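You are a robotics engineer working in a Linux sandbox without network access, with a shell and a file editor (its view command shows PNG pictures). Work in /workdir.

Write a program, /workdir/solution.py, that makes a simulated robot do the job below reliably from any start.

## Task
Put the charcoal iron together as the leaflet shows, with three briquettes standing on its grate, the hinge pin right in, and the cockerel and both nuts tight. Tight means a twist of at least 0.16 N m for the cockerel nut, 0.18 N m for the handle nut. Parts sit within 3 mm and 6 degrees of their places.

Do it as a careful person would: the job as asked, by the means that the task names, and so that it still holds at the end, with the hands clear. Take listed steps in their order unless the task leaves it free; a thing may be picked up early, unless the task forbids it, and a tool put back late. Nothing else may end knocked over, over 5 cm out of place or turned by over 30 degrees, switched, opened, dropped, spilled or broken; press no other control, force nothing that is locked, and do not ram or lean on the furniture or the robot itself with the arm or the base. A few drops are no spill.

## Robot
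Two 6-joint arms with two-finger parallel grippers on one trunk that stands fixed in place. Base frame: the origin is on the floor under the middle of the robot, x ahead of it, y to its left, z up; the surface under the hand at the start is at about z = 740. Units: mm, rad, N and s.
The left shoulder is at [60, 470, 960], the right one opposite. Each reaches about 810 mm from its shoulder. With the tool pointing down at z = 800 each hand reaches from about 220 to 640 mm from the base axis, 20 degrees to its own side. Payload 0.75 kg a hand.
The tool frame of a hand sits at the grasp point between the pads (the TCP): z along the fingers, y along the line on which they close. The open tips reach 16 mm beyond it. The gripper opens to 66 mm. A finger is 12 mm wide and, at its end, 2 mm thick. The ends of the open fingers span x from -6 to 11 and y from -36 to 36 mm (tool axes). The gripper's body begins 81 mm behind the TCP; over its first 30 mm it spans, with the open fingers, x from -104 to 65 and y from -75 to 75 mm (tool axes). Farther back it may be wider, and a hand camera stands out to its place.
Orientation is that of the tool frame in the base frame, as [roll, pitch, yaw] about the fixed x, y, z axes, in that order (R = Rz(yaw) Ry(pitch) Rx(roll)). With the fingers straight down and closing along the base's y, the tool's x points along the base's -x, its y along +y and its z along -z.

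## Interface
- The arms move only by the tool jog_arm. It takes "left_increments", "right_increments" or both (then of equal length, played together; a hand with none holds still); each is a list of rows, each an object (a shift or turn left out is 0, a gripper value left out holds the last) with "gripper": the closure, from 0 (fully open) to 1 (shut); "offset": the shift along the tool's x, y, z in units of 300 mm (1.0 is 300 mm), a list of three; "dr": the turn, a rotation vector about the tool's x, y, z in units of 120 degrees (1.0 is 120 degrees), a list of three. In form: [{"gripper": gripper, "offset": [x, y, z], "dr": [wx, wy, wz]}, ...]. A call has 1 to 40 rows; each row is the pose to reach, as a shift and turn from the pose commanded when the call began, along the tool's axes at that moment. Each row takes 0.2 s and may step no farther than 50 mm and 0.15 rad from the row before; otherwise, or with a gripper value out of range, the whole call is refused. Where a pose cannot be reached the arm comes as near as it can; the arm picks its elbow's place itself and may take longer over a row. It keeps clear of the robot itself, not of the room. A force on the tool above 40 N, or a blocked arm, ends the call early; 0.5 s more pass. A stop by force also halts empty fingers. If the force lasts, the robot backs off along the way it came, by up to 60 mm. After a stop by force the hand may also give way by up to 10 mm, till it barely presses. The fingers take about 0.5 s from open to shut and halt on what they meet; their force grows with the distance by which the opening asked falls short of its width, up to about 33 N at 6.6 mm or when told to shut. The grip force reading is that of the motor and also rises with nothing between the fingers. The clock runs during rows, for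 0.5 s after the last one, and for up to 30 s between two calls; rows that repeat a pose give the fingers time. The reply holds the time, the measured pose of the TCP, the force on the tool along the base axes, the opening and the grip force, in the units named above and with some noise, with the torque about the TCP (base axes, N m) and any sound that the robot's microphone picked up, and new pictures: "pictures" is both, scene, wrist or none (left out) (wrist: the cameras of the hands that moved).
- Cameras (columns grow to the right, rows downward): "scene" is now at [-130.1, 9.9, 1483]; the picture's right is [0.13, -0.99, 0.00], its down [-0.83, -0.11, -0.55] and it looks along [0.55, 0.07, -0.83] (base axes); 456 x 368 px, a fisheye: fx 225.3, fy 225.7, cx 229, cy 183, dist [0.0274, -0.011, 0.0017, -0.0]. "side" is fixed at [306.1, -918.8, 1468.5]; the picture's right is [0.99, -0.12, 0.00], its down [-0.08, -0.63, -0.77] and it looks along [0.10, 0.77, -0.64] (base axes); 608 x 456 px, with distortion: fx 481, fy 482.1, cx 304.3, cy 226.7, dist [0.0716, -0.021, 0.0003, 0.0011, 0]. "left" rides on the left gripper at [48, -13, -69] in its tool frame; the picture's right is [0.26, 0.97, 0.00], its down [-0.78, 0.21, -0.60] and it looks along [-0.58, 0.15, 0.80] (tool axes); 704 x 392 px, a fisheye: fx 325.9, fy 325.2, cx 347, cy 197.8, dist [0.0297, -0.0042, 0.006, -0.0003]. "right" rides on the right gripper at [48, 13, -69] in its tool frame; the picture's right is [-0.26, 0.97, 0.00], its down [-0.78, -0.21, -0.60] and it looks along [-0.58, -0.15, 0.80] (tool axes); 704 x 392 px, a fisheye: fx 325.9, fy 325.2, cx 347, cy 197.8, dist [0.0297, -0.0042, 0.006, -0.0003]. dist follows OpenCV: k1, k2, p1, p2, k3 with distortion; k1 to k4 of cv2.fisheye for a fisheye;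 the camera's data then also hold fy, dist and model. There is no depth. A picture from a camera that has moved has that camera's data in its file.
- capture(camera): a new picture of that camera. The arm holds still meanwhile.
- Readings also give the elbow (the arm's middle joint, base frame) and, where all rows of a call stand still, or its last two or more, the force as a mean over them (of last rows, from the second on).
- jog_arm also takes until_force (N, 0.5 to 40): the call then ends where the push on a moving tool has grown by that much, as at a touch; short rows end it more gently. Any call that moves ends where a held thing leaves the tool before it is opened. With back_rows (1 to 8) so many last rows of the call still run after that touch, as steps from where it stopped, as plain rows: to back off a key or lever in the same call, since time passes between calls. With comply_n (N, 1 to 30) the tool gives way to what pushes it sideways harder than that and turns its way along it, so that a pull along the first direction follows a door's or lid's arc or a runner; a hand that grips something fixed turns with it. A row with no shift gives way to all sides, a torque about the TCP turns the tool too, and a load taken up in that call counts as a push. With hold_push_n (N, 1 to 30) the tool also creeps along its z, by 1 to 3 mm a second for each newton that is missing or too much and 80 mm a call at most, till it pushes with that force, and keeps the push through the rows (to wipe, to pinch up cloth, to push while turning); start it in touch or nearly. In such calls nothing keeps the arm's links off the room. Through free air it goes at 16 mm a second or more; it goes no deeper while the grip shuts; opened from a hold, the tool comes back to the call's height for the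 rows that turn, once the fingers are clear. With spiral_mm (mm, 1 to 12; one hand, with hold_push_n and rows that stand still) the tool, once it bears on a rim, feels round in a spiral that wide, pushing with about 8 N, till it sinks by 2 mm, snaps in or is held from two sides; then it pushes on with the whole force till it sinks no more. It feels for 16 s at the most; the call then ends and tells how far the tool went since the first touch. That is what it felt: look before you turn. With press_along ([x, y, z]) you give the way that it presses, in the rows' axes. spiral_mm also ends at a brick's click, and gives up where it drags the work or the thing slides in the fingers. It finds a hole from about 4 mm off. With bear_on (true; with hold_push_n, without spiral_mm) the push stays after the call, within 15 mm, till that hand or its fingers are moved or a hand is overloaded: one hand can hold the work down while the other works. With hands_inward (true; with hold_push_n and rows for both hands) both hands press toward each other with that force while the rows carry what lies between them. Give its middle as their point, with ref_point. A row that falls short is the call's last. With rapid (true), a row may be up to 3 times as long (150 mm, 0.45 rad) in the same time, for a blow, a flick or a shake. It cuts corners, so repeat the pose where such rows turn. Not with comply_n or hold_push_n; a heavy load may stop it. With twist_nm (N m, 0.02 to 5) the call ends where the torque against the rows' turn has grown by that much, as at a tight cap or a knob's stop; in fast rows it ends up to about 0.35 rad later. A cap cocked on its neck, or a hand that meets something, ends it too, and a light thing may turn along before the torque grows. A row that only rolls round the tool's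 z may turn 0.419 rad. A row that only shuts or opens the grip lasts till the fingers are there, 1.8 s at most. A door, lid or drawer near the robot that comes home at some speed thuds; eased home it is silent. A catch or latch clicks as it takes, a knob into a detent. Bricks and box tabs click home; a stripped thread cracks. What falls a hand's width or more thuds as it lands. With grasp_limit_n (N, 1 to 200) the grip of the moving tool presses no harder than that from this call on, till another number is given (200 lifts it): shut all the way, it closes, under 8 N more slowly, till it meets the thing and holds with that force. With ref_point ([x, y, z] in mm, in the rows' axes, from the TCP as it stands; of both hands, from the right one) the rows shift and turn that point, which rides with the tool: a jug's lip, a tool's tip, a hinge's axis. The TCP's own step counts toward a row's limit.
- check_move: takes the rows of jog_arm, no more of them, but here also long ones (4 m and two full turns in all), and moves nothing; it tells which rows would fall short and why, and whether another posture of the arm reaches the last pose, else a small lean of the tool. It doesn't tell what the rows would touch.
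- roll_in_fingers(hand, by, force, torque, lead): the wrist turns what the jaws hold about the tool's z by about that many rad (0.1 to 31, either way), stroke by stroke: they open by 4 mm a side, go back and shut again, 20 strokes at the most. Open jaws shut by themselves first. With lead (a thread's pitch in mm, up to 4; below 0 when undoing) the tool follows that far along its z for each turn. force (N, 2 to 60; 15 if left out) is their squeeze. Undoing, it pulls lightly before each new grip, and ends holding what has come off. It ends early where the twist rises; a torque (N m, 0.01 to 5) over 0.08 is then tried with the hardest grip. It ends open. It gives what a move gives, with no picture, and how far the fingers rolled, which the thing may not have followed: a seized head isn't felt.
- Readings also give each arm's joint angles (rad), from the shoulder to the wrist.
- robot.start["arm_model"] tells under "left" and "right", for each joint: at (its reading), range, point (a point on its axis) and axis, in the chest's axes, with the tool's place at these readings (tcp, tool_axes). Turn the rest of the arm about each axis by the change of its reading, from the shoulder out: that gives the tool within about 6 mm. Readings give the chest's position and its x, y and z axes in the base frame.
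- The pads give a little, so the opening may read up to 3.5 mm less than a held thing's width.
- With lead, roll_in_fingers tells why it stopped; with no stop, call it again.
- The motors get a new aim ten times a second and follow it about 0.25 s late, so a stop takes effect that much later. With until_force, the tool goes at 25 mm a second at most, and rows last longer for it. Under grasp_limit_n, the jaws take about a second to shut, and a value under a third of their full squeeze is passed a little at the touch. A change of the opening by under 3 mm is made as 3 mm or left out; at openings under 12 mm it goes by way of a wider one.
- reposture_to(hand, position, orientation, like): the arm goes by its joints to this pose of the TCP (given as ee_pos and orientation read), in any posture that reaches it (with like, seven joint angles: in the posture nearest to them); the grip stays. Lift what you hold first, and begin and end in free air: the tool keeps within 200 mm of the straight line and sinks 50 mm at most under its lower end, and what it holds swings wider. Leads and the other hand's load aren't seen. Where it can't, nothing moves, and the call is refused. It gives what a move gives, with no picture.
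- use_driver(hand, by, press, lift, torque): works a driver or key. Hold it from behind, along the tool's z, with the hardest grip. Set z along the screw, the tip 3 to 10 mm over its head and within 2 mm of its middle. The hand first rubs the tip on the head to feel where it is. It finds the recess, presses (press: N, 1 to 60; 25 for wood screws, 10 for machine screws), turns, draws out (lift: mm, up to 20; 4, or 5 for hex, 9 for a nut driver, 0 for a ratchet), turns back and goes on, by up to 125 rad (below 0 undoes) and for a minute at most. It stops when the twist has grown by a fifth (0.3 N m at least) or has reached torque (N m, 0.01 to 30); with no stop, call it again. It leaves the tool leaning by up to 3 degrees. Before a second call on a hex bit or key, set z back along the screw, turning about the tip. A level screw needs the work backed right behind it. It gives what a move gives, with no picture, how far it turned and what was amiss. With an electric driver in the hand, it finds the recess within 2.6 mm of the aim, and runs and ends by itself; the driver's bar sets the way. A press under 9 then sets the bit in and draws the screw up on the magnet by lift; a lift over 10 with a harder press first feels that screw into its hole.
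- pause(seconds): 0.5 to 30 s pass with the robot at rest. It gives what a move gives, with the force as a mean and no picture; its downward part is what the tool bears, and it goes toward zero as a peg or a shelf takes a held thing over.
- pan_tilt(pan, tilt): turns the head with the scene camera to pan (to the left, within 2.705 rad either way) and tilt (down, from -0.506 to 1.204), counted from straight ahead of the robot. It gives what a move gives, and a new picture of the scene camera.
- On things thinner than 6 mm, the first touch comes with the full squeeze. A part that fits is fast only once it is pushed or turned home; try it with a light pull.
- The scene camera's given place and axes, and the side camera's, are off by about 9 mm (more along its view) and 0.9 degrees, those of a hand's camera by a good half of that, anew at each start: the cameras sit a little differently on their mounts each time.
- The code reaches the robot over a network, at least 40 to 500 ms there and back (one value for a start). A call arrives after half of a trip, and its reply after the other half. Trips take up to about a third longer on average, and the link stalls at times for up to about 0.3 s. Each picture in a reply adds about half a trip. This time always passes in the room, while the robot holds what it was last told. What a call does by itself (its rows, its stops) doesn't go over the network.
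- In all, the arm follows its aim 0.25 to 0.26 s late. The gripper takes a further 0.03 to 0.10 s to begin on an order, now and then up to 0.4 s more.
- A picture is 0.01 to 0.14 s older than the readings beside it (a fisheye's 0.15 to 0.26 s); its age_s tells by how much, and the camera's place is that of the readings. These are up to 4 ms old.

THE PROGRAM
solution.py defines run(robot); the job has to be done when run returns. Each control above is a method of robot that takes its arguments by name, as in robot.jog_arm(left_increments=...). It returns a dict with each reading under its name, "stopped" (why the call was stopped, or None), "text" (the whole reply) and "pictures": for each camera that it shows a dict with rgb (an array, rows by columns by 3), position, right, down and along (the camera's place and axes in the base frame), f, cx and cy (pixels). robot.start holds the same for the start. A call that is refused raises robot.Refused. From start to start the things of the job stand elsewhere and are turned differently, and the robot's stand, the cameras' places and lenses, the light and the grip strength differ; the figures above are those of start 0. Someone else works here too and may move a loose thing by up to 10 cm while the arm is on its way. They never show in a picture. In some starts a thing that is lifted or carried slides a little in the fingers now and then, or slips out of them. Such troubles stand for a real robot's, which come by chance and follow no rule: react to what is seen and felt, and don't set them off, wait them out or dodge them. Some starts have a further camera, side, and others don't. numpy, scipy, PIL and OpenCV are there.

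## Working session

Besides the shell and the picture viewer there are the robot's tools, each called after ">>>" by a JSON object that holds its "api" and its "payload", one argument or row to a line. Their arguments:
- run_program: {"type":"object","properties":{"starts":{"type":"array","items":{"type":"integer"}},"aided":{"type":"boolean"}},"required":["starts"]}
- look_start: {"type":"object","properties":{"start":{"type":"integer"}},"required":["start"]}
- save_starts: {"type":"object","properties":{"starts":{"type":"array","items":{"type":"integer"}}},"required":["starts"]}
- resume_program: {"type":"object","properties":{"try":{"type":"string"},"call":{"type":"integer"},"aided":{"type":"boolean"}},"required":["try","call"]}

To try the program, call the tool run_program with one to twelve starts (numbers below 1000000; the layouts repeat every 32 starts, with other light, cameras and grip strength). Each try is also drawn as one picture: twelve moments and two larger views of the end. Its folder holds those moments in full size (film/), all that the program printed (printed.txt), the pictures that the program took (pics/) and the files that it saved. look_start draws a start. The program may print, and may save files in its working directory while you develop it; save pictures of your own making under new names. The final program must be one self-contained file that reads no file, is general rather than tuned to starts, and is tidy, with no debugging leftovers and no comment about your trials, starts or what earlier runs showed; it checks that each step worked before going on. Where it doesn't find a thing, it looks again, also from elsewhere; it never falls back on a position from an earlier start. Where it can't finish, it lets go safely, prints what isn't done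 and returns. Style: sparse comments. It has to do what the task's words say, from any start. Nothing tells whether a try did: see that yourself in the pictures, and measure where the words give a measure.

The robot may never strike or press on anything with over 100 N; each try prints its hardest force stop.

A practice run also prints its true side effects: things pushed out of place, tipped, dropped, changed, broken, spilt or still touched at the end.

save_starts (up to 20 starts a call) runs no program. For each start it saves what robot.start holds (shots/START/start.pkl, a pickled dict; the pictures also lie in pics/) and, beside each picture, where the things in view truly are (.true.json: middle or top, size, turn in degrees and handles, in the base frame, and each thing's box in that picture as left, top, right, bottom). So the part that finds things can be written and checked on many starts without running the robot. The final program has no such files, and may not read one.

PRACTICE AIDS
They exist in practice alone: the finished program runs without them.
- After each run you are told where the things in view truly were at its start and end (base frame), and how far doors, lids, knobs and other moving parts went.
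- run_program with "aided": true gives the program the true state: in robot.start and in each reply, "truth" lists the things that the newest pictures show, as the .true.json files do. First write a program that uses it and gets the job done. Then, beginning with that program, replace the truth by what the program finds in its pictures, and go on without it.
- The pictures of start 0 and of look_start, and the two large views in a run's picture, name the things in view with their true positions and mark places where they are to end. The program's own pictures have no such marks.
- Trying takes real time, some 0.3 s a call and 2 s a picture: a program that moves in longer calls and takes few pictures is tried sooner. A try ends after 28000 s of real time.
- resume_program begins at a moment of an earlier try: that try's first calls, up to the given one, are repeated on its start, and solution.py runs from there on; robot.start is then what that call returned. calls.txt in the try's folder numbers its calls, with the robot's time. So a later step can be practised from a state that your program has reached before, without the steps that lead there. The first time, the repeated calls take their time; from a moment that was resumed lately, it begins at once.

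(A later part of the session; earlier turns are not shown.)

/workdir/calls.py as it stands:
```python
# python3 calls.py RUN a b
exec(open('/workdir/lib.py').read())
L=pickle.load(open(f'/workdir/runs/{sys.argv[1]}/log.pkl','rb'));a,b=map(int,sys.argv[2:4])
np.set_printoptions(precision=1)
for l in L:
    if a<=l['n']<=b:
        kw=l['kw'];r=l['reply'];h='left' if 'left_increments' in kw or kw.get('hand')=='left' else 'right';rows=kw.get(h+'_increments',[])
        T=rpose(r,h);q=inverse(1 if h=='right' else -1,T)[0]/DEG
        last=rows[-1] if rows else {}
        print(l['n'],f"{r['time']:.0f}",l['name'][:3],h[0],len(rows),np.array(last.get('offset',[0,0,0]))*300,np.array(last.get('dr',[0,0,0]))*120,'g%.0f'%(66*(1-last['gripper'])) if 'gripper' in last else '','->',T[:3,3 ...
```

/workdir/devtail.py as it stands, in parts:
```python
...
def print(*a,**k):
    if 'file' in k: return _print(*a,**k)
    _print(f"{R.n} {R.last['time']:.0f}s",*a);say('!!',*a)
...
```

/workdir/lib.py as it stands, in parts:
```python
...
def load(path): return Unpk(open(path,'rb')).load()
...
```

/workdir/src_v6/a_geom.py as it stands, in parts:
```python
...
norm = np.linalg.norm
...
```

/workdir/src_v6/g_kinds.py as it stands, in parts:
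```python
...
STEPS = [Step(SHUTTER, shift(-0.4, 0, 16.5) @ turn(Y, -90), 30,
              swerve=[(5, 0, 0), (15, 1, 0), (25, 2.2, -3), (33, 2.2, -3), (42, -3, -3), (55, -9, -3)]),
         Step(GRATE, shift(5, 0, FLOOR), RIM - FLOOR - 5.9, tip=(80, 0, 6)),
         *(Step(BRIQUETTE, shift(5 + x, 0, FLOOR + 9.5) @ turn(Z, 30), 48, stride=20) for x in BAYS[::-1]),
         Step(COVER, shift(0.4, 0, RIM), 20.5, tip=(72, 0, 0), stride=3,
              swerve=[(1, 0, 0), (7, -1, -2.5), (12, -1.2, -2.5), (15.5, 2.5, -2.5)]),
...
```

View /workdir/v/a.png

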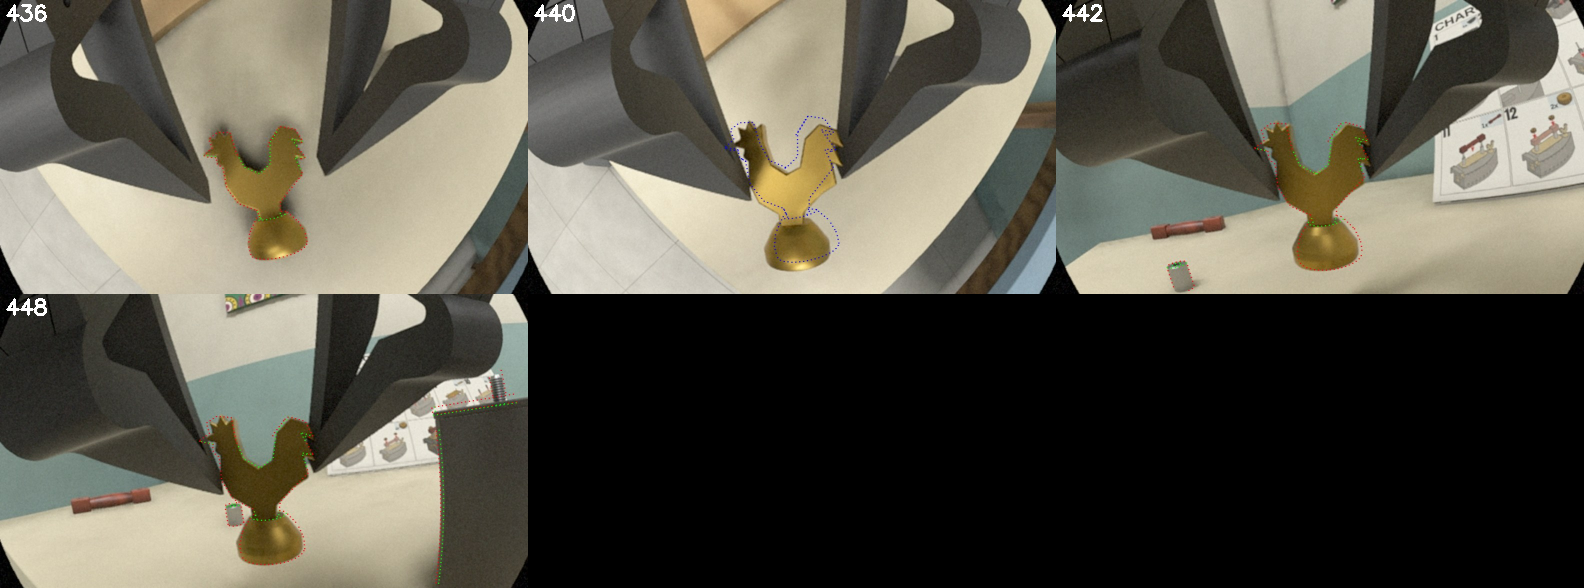

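```bash
cd /workdir && python3 - <<'E'
exec(open('lib.py').read())
import re
Q=[];S={}
for run in sorted(glob.glob('runs/02[0-9]_*')):
    if not os.path.exists(run+'/log.pkl'): continue
    L=pickle.load(open(run+'/log.pkl','rb'))
    for l in L:
        for h in('left','right'): Q.append(l['reply'][h+'_joint angles'])
        if 'leaves' in str(l['reply'].get('stopped')) or 'left the' in str(l['reply'].get('stopped')): print(run,l['n'],l['reply']['time'],l['reply']['stopped'][:100])
    k=0
    for line in open(run+'/trace.txt'):
        w=line.split()
        if '== CK' in line: k=int(w[4])
        if len(w)>3 and w[2]=='slide' and k<16:
            m=np.array(re.findall(r'\[([^\]]*)\]',line)[1].split(),float);o=STEPS[k].way_out
            S.setdefault(STEPS[k].kind.name,[]).append(norm(m[:2]) if o[2] else m[2])
Q=np.array(Q);print(np.sort(Q[:,1])[::-1][:400:20]);print(np.sort(Q[:,5])[:200:10])
for k,v in S.items(): print(k,len(v),np.sort(np.abs(v))[::-1][:8])
E
for r in 151 140 143 132; do echo "=== $r"; awk '/== CK 6/{f=1} /== CK 7/{f=0} f' runs/029_start$r/trace.txt | grep -E 'felt|bear|seated|!!' | cut -d' ' -f1,3- | cut -c1-100; done; grep -h '!!' runs/028_start100/trace.txt | head -5;  grep -c felt runs/029*/trace.txt
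```

```text
runs/028_start100 231 581.0 stopped in row 3 (left hand): the held thing left the tool; the commanded pose is now the measured o
[1.19 1.13 1.1  1.07 1.05 1.03 1.02 1.01 1.   0.98 0.97 0.96 0.94 0.93 0.92 0.91 0.9  0.89 0.87 0.87]
[0.2  0.38 0.4  0.4  0.43 0.45 0.47 0.49 0.51 0.53 0.54 0.55 0.55 0.56 0.56 0.57 0.57 0.58 0.59 0.59]
lid 49 [2.73 2.44 2.3  2.27 2.26 2.2  2.14 2.05]
hinge pin 64 [3.5 1.7 1.6 1.4 1.3 1.3 1.  1. ]
cockerel 16 [6.65 4.04 3.78 3.66 3.33 3.31 2.83 2.28]
short sleeve 72 [6.81 6.75 6.31 3.35 2.53 1.63 1.57 1.51]
shield 28 [1.97 1.89 1.35 1.28 1.27 1.12 1.12 1.  ]
long sleeve 48 [1.75 1.52 1.5  1.44 1.36 1.33 1.02 1.  ]
handle 17 [3.27 1.22 1.21 1.2  1.1  1.08 0.86 0.82]
nut 12 [0.99 0.64 0.54 0.51 0.41 0.41 0.32 0.32]
shutter 28 [1.71 1.52 1.2  1.2  1.2  1.17 1.17 1.17]
grate 49 [1.94 1.3  1.21 1.17 1.14 1.14 1.1  1.  ]
briquette 78 [1.49 1.42 1.28 1.22 1.2  1.17 1.12 0.98]
=== 151
286 bear r gap22.0 F[ 2. -1.  9.] -0.5 [-1.8  0.1 -3. ]
301 bear r gap14.8 F[-1.  1.  7.] -1.5 [-0.9 -0.6 -2. ]
371 bear r gap14.5 F[11.  6. -6.] -1.2 [-4.8  0.7  0.3]
375 seated hinge pin[ 344. -190.  826.] [-0.2 -0.3  0.4] [ 1.  -0.   0.2] score0.67 n174 share0.28
=== 140
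296 bear r gap14.0 F[-3.  0. 12.] -2.7 [-0.5  0.1 -3.3]
377 !! Trying again: the hinge pin was not gripped well
412 bear r gap14.7 F[13.  9. -7.] -2.0 [-4.   0.   0.5]
416 seated hinge pin[ 378. -148.  826.] [-0.2 -0.4  0.4] [ 0.8  0.  -0.5] score0.54 n178 share0.32
=== 143
225 bear l gap23.2 F[-5.  2. 11.] 0.1 [ 1.1 -0.4 -3.6]
287 bear r gap14.4 F[11. 10. -6.] 1.4 [-4.9  0.1 -0.4]
291 seated hinge pin[325. -62. 826.] [ 0.  -2.2  0.3] [ 0.5 -0.  -0.4] score0.68 n148 share0.26
292 seated hinge pin[324. -62. 826.] [ 0.2 -1.2  0. ] [ 0.4  0.  -0.7] score0.55 n147 share0.28
=== 132
306 bear r gap14.9 F[-5. -3. 16.] -3.5 [-1.   0.1 -2.5]
373 bear r gap14.6 F[ 9.  7. -7.] -0.5 [-3.  -0.1  1. ]
377 seated hinge pin[ 343. -145.  827.] [-0.3 -0.7  0.3] [ 0.6 -0.  -0.2] score0.56 n187 share0.32
231 581s !! Trying again: the left arm was halted: stopped in row 3 (left hand): the held thing left the tool; the commanded pose is now the measured one
296 740s !! Trying again: the lid stuck 11 mm from its seat
307 770s !! Trying again: the lid stuck 18 mm from its seat
318 800s !! Trying again: the lid stuck 19 mm from its seat
332 842s !! Trying again: the lid stuck 12 mm from its seat
runs/029_start132/trace.txt:6
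runs/029_start140/trace.txt:6
runs/029_start143/trace.txt:6
runs/029_start151/trace.txt:0
```

```bash
cd /workdir && grep -B2 -A2 felt runs/029_start143/trace.txt | cut -c1-120; awk '$1>=222 && $1<=245' runs/028_start100/trace.txt | cut -c1-150; python3 calls.py 028_start100 228 232; cat src/d_view.py
```

```text
56 205s slide r gap16.9 F[-7. -8.  4.] 11.0 [-0.3 -1.  -2.3] 2.3
57 206s slide r gap16.9 F[-5. -7.  5.] 4.0 [-0.6 -1.4 -3.1] 3.1
58 211s felt r gap16.9 F[-6. -5.  2.] 4.0 [ 0.4 -1.  -0.2] 0.2
61 215s bear r gap16.9 F[-5. -8.  7.] -1.2 [-1.3 -1.9 -4.8]
64 219s == CK 0 cpu56
--
459 1093s approach r gap14.8 F[ 7. 14.  1.] [-1.   0.6 -0.5]
460 1094s slide r gap14.8 F[ 5. 12.  1.] 94.5 [-0.9  0.1 -3.3] 3.3
461 1100s felt r gap14.8 F[ -6. -15.  -4.] 94.5 [-0.1 -0.1  0.9] -0.9
462 1101s slide r gap14.8 F[0. 0. 4.] 65.0 [ 0.  -0.4  0.2] -0.2
463 1103s slide r gap14.8 F[0. 1. 3.] 35.5 [ 0.5 -0.3 -0. ] 0.0
--
549 1305s slide r gap14.2 F[ 9. 18.  2.] 72.5 [-0.1 -0.6 -3. ] 3.0
550 1306s slide r gap14.0 F[ 6. 11.  3.] 49.7 [-0.1 -0.3 -7.7] 7.7
551 1312s felt r gap14.0 F[ -7. -16.  -4.] 49.7 [ 0.3 -0.4 -1.9] 4.6
552 1317s felt r gap14.0 F[ -7. -15.  -4.] 49.7 [-0.1 -0.5 -2.9] 2.9
553 1318s slide r gap14.0 F[-1. -2.  5.] 26.8 [-0.2  0.  -5. ] 5.0
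554 1324s felt r gap14.0 F[-2. -4.  1.] 26.8 [ 0.2 -0.1 -1.2] 1.2
555 1325s slide r gap14.0 F[-2. -4.  6.] 4.0 [ 0.  -0.1 -4. ] 4.0
556 1330s felt r gap14.0 F[ -8. -16.  -2.] 4.0 [ 0.   0.1 -2.1] 2.1
559 1334s bear r gap14.0 F[-2. -4.  8.] -1.1 [-0.1 -0.2 -4.9]
562 1340s == CK 12 cpu115
222 561s == CK 3 cpu78
223 562s look l briquette:0.53/1.00[-0.   0.5 -1.1][-0.4 -0.2 -0.1]
223 562s seated briquette[344.  78. 783.] [ 0.2 -0.3 -1. ] [ 0.3  0.3 -0.1] score0.53 n309 share1.00
223 562s == CK 4 cpu79
223 562s plan briquette[693. 437. 762.] l15@[693. 437.] l15@[580. 510.] l0@[580. 510.] l0@[353.  30.]
224 568s look l briquette:0.85/0.85[-0.7 -0.4 -2.4][-0.3 -0.1  0. ]
225 570s look l briquette:0.89/1.00[ 0.4 -0.2  0.1][-0.1 -0.1 -0.3]
226 572s look l briquette:0.89/1.00[ 0.2  0.  -0.3][-0.1 -0.2 -0.2]
228 575s reached l gap42.0 F[6. 0. 1.] [-0.2  0.7  2. ]
229 576s close l gap32.1 F[-12.   1.   1.] w32.9
230 579s look l briquette:0.75/1.00[0.5 0.1 0.7][-0.1 -0.2 -0.3]
230 579s == CK 4 cpu80
230 579s plan briquette[694. 436. 819.] l15@[694. 436.] l14@[353.  30.]
231 581s !! Trying again: the left arm was halted: stopped in row 3 (left hand): the held thing left the tool; the commanded pose is now the measured 
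231 581s lost briquette[685. 437. 885.]
232 582s == CK 4 cpu80
235 592s identify missing []
235 592s plan briquette[643. 399. 756.] l45@[643. 399.] l45@[550. 330.] l0@[550. 330.] l0@[353.  30.]
237 600s look l briquette:0.81/0.68[ 0.6 -0.3  2.1][ 0.8 -0.2 -0.3]
238 602s look l briquette:0.82/0.87[0.2 0.6 0. ][ 0.2 -0.1 -0.2]
239 603s look l briquette:0.85/1.00[-0.1  0.3 -0. ][ 0.1 -0.1 -0.2]
241 606s reached l gap48.1 F[-5.  2.  3.] [ 0.8 -0.6  0.7]
242 607s close l gap37.2 F[-6.  2.  3.] w38
243 610s look l briquette:0.79/1.00[ 0.2  0.2 -0.1][ 0.1 -0.3 -0.1]
243 610s == CK 4 cpu81
243 610s plan briquette[642. 398. 809.] l44@[642. 398.] l45@[550. 330.] l0@[550. 330.] l0@[353.  30.]
228 575 jog l 3 [-2.6  2.   1. ] [ 0.2 -0.7 -0.6]  -> [697.3 433.4 782.3] q [ 4.7 60.3 -4.7] gap 42.0 F [6. 0. 1.] -0.02 
229 576 jog l 1 [0 0 0] [0 0 0] g0 -> [696.3 433.8 778.6] q [ 4.7 59.7 -4.6] gap 32.1 F [-12.   1.   1.] 0.02 
230 579 jog l 9 [-23.7  -4.2 -71. ] [-0.1 -1.5  0.6]  -> [696.5 433.2 835.3] q [ 4.7 67.5 -4.2] gap 32.1 F [ 4.  1. -5.] 0.05 
231 581 jog l 22 [ 194.6 -389.3 -102.3] [22.8  3.2 75.9]  -> [687.9 433.6 901.9] q [ 4.6 73.1 -4.3] gap 0.0 F [-2. -0. -1.] -0.02 stopped in row 3 (left hand): the held thing left 
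232 582 jog l 1 [0 0 0] [0 0 0] g20 -> [687.9 433.6 901.9] q [ 4.6 73.1 -4.3] gap 19.9 F [-3. -0. -1.] 0.01 


# Pictures

def camera_pose(picture):
    axes = np.array([picture["right"], picture["down"], picture["along"]]).T
    return frame(picture["position"], Rotation.from_matrix(axes).as_matrix())


def soft(x):
    return 1 / (1 + np.exp(-np.clip(x, -30, 30)))


def pick(image, uv):
    """An image's values at any array of pixel positions."""
    flat = np.float32(uv).reshape(-1, 2)
    n = len(flat)
    flat = np.concatenate([flat, np.zeros((-n % 256 + 256, 2), np.float32)]).reshape(-1, 256, 2)
    out = cv2.remap(image, flat, None, cv2.INTER_LINEAR, borderMode=cv2.BORDER_REPLICATE)
    return out.reshape(-1, *image.shape[2:])[:n].reshape(uv.shape[:-1] + image.shape[2:]) / np.float32(255)


def backdrop(image, mask, default):
    """The smooth level of an image where the mask is set, spread over the rest."""
    pair = cv2.resize(np.float32(np.dstack([image * mask, mask])), None, fx=0.125, fy=0.125, interpolation=cv2.INTER_AREA)
    pair = cv2.GaussianBlur(pair, (0, 0), 3) + 0.1 * cv2.GaussianBlur(pair, (0, 0), 10)
    return cv2.resize((pair[..., 0] + 0.002 * default) / (pair[..., 1] + 0.002), image.shape[::-1])


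class View:
    """A fisheye picture, with maps of its edges and of how much each pixel looks like each material."""

    def __init__(self, picture, tint=None):
        self.f = np.array([picture["f"], picture["fy"]])
        self.c = np.array([picture["cx"], picture["cy"]])
        self.k = np.array(picture["dist"])
        self.rgb = picture["rgb"]
        self.size = np.array(self.rgb.shape[1::-1])
        pixels = np.dstack(np.indices(self.rgb.shape[:2])[::-1])
        self.free = np.uint8(255) * (norm((pixels - self.c) / self.f, axis=2) < 1.04)
        self.coarse = self.rays(pixels[1::4, 1::4] + 0.5).reshape(-1, 3)

        rgb = cv2.GaussianBlur(np.float32(self.rgb), (0, 0), 0.85) + 4
        self.slope = [np.int16(cv2.Sobel(rgb, cv2.CV_32F, *d, ksize=1) * 127.5) for d in ((1, 0), (0, 1))]
        light = rgb.mean(2)
        u, v = np.log(rgb[..., 0] / rgb[..., 1]), np.log(rgb[..., 1] / rgb[..., 2])
        if tint is None:
            table = (light > 110) & (u > -0.03) & (u < 0.2) & (v > 0.13) & (v < 0.36)
            tint = (np.median(u[table]), np.median(v[table])) if table.sum() > 500 else (0.1, 0.22)
        self.tint = tint
        u, v = u - tint[0], v - tint[1]
        table = (light > 80) & (abs(u) < 0.06) & (abs(v + 0.02) < 0.08)
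        light = light / (np.median(light[table]) if table.sum() > 500 else 180)
        table &= light > 0.7
        u, v = u - backdrop(u, table, 0), v - backdrop(v, table, 0)
        wood = soft((u - 0.11) / 0.025) * soft((0.2 - v + u) / 0.05) * soft((v - u + 0.16) / 0.04)
        light = light / backdrop(light, table | ((wood > 0.5) & (light > 0.6)), 1)
        lit = soft((light - 0.16) / 0.03)
        brass, red = soft((v - u - 0.2) / 0.05), soft((u - 0.38 - 0.3 * np.maximum(v - 0.3, 0)) / 0.05)
        self.light = np.uint8(255 * np.minimum(light, 1))
        self.like = np.uint8(255 * np.array([
            soft((0.66 - light) / 0.05) * soft((0.17 - v) / 0.04) * soft((0.2 - u) / 0.04) * soft((u + 0.2) / 0.03),
            np.maximum(soft((-0.07 - v) / 0.018), soft((0.72 - light) / 0.04) * (1 - brass) * (1 - red)),
            brass * lit, red * lit, wood * soft((light - 0.33) / 0.05),
            soft((0.08 - abs(u)) / 0.015) * soft((0.09 - abs(v - 0.02)) / 0.015) * soft((light - 0.5) / 0.05),
            soft((0.62 - light / cv2.morphologyEx(light, cv2.MORPH_CLOSE, np.ones((9, 9)))) / 0.06)]))

    def project(self, P):
        r = np.hypot(P[..., 0], P[..., 1]) + 1e-9
        a = np.minimum(np.arctan2(r, P[..., 2]), 1.7)
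        s, k = a * a, self.k
        bent = a * (1 + s * (k[0] + s * (k[1] + s * (k[2] + s * k[3]))))
        return self.c + self.f * P[..., :2] * (bent / r)[..., None]

    def rays(self, uv):
        m = (np.asarray(uv, float) - self.c) / self.f
        bent = norm(m, axis=-1) + 1e-9
        a, k = bent, self.k
        for _ in range(6):
            s = a * a
            a = bent / (1 + s * (k[0] + s * (k[1] + s * (k[2] + s * k[3]))))
        return np.concatenate([m * (np.sin(a) / bent)[..., None], np.cos(a)[..., None]], -1)

    def shows(self, uv, border=4):
        inside = ((uv > border) & (uv < self.size - 1 - border)).all(-1)
        return inside & (pick(self.free, uv) > 0.9)

    def edges_of(self, shape, T, others=(), pitch=4.0):
        """The visible edge points of a shape at T; T and the other things are in the camera's frame."""
        e = shape.seen_edges(inv(T)[:3, 3], pitch / self.f[0])
        Q = carry(T, e.P)
        keep = self.shows(self.project(Q))
        for other, where in others:
            back = inv(where)
            keep[keep] = ~other.hides(back[:3, 3], carry(back, Q[keep]), 0.3, 0.985)
        e.share = np.full(len(keep), (keep & e.rim).sum() / (e.rim.sum() + 1e-9))
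        return SimpleNamespace(**{k: v[keep] for k, v in vars(e).items()})

    def lay(self, e, T):
        """Pixels and outward normals of edge points, and how a shift of a point moves it along that normal."""
        Q = carry(T, e.P)
        uv = self.project(Q)
        J = np.stack([self.project(Q + 0.01 * a) - uv for a in (X, Y, Z)], -1) / 0.01 @ T[:3, :3]
        run = np.einsum("nij,nj->ni", J, np.cross(e.out, unit(Q) @ T[:3, :3]))
        n = unit(run[:, ::-1] * [1, -1])
        n *= np.sign(np.einsum("ni,nij,nj->n", n, J, e.out))[:, None]
        return uv, n, np.einsum("ni,nij->nj", n, J)

    def nearest_edges(self, e, uv, n, reach):
        """For each point, how far along its normal the likeliest edge lies, and how clear that edge is."""
        steps = np.arange(-np.ceil(reach) - 1, np.ceil(reach) + 1.1, 0.5)
        line = uv[:, None] + n[:, None] * steps[:, None]
        band = line[:, :, None] + (n[:, ::-1] * [1, -1])[:, None, None] * np.array([-1.5, 0, 1.5])[:, None]
        gx, gy = (pick(s, band).mean(2) for s in self.slope)
        nx, ny = n[:, 0, None, None], n[:, 1, None, None]
        across = gx * nx + gy * ny
        g, askew = norm(across, axis=2), norm(gx * ny - gy * nx, axis=2)
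        like = np.zeros((2, *g.shape))
        for tone in np.unique(e.tone):
            i = e.tone == tone
            like[:, i] = pick(self.like[tone], np.array([line[i] + n[i, None] * d for d in (-2.5, 2.5)]))
        inner = 0.08 + 0.92 * np.minimum(*like)
        outer = (0.1 + 0.9 * like[0]) * (1 - 0.6 * like[1])
        outer = np.where((e.tone == STEEL)[:, None], np.maximum(outer, 0.45), outer)
        clear = np.where(e.rim[:, None], outer, np.maximum(0.6 * inner, 0.25 * (e.tone == STEEL)[:, None]))
        clear = clear * g * g / (g * g + 8 + 50 * pick(self.light, line) + 3 * askew * askew) * (pick(self.free, line) > 0.9)
        clear[:, 1:-1] *= (g[:, 1:-1] >= g[:, :-2]) & (g[:, 1:-1] > g[:, 2:])
        best = 1 + np.argmax((clear * (g + 1) ** 0.3 * np.exp(-(steps / reach) ** 2))[:, 1:-1], axis=1)
        i = np.arange(len(uv))
        a, b, c = g[i, best - 1], g[i, best], g[i, best + 1]
        return steps[best] + 0.25 * np.clip((a - c) / (a - 2 * b + c - 1e-6), -1, 1), clear[i, best]

    def covered(self, shapes, grow):
        """The pixels that shapes, posed in the camera's frame and grown by some mm, cover."""
        mask = np.zeros(len(self.coarse), bool)
        for shape, T in shapes:
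            back = inv(T)
            mask |= shape.hides(back[:3, 3], carry(back, 2000 * self.coarse), grow)
        mask = np.float32(mask).reshape(self.size[1] // 4, -1)
        return cv2.resize(mask, tuple(self.size), interpolation=cv2.INTER_LINEAR) > 0.2

    def fit(self, shape, T, prior, cov, others, reaches, pitch):
        """Slides a shape from T onto the picture's edges; cov is the doubt of the prior, in the shape's frame."""
        stiff = np.linalg.inv(cov)
        for step, reach in enumerate(reaches):
            if step % 2 == 0:
                e = self.edges_of(shape, T, others, pitch)
                if e.rim.sum() < 4:
                    return SimpleNamespace(T=T, score=0.0, count=0.0, share=0.0, doubt=0.0)
            uv, n, G = self.lay(e, T)
            d, clear = self.nearest_edges(e, uv, n, reach)
            J = np.c_[G, np.cross(e.P, G)]
            off, x = untwist(inv(prior) @ T), np.zeros(6)
            for _ in range(4):
                r = d - J @ x
                w = clear / (1 + (r / (0.45 * reach)) ** 2) ** 2 / (0.5 + 0.35 * reach) ** 2
                info = J.T @ (J * w[:, None])
                x = np.linalg.solve(info + stiff, J.T @ (w * d) - stiff @ off)
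            T = T @ twist(x)
        off = untwist(inv(prior) @ T)
        hit = np.minimum(clear * 1.6, 1) * np.exp(-0.5 * (r / 0.9) ** 2)
        weight = np.where(e.rim, 1, 0.3)
        noise = np.linalg.inv(info + 1e-3 * stiff)
        return SimpleNamespace(T=T, score=hit @ weight / weight.sum(), count=weight.sum() * pitch, share=e.share[0],
                               doubt=off @ stiff @ off, error=noise @ (info + stiff) @ off, noise=noise)

    def seek(self, shape, T, cov, others=(), pitch=None):
        """The best fit of a shape that is expected at T, searched for as widely as its covariance asks."""
        size = shape.radius * self.f[0] / norm(carry(T, shape.centre))
        pitch = pitch or np.clip(size / 18, 2, 6)
        e = self.edges_of(shape, T, others, 2 * pitch)
        if e.rim.sum() < 3:
            return SimpleNamespace(T=T, score=0.0, count=0.0, share=0.0, doubt=0.0)
        G = self.lay(e, T)[2]
        J = np.c_[G, np.cross(e.P, G)]
        reach = 2.5 * np.sqrt(np.percentile((J @ cov * J).sum(1), 80))
        starts = [T]
        if reach > max(6, min(size / 5, 12)):
            starts += [U for _, U in self.scan(shape, T, min(reach, 90), 2)]
        first = np.clip(reach, 3, np.clip(size / 5, 4, 16))
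        reaches = np.geomspace(first, 1.6, 4 if first < 5 else 6 if first < 9 else 10)
        fits = [self.fit(shape, U, T, cov, others, reaches, pitch) for U in starts]
        return max(fits, key=lambda f: f.score * f.count / (f.count + size) - 0.004 * f.doubt)

    def scan(self, shape, T, reach, keep):
        """The best places of a shape's outline within reach (pixels) of T, as (score, pose)."""
        size = shape.radius * self.f[0] / norm(carry(T, shape.centre))
        e = shape.seen_edges(inv(T)[:3, 3], np.clip(size / 10, 2.5, 30) / self.f[0])
        if e.rim.sum() < 8:
            return []
        uv, n, _ = self.lay(e, T)
        gap = np.clip(size / 14, 2, 5)
        steps = np.arange(-(reach // gap), reach // gap + 1) * gap
        moves = np.stack(np.meshgrid(steps, steps), -1)
        score = np.zeros(moves.shape[:2])
        for tone in np.unique(e.tone[e.rim]):
            i = e.rim & (e.tone == tone)
            at = moves[:, :, None] + uv[i]
            within, beyond = (pick(self.like[tone], at + n[i] * d * gap) for d in (-1, 1))
            score += np.where(self.shows(at, 0), within * (1 - 0.75 * beyond), 0.3).sum(2)
        score /= e.rim.sum()
        peaks = np.argwhere(score >= cv2.dilate(score, np.ones((5, 5))))
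        peaks = sorted(peaks, key=lambda p: -score[tuple(p)])[:keep]
        middle = uv.mean(0)
        found = []
        for p in peaks:
            a, b = self.rays(middle), self.rays(middle + moves[tuple(p)])
            found.append((score[tuple(p)], turn(unit(np.cross(a, b)), angle(a, b)) @ T))
        return found
```

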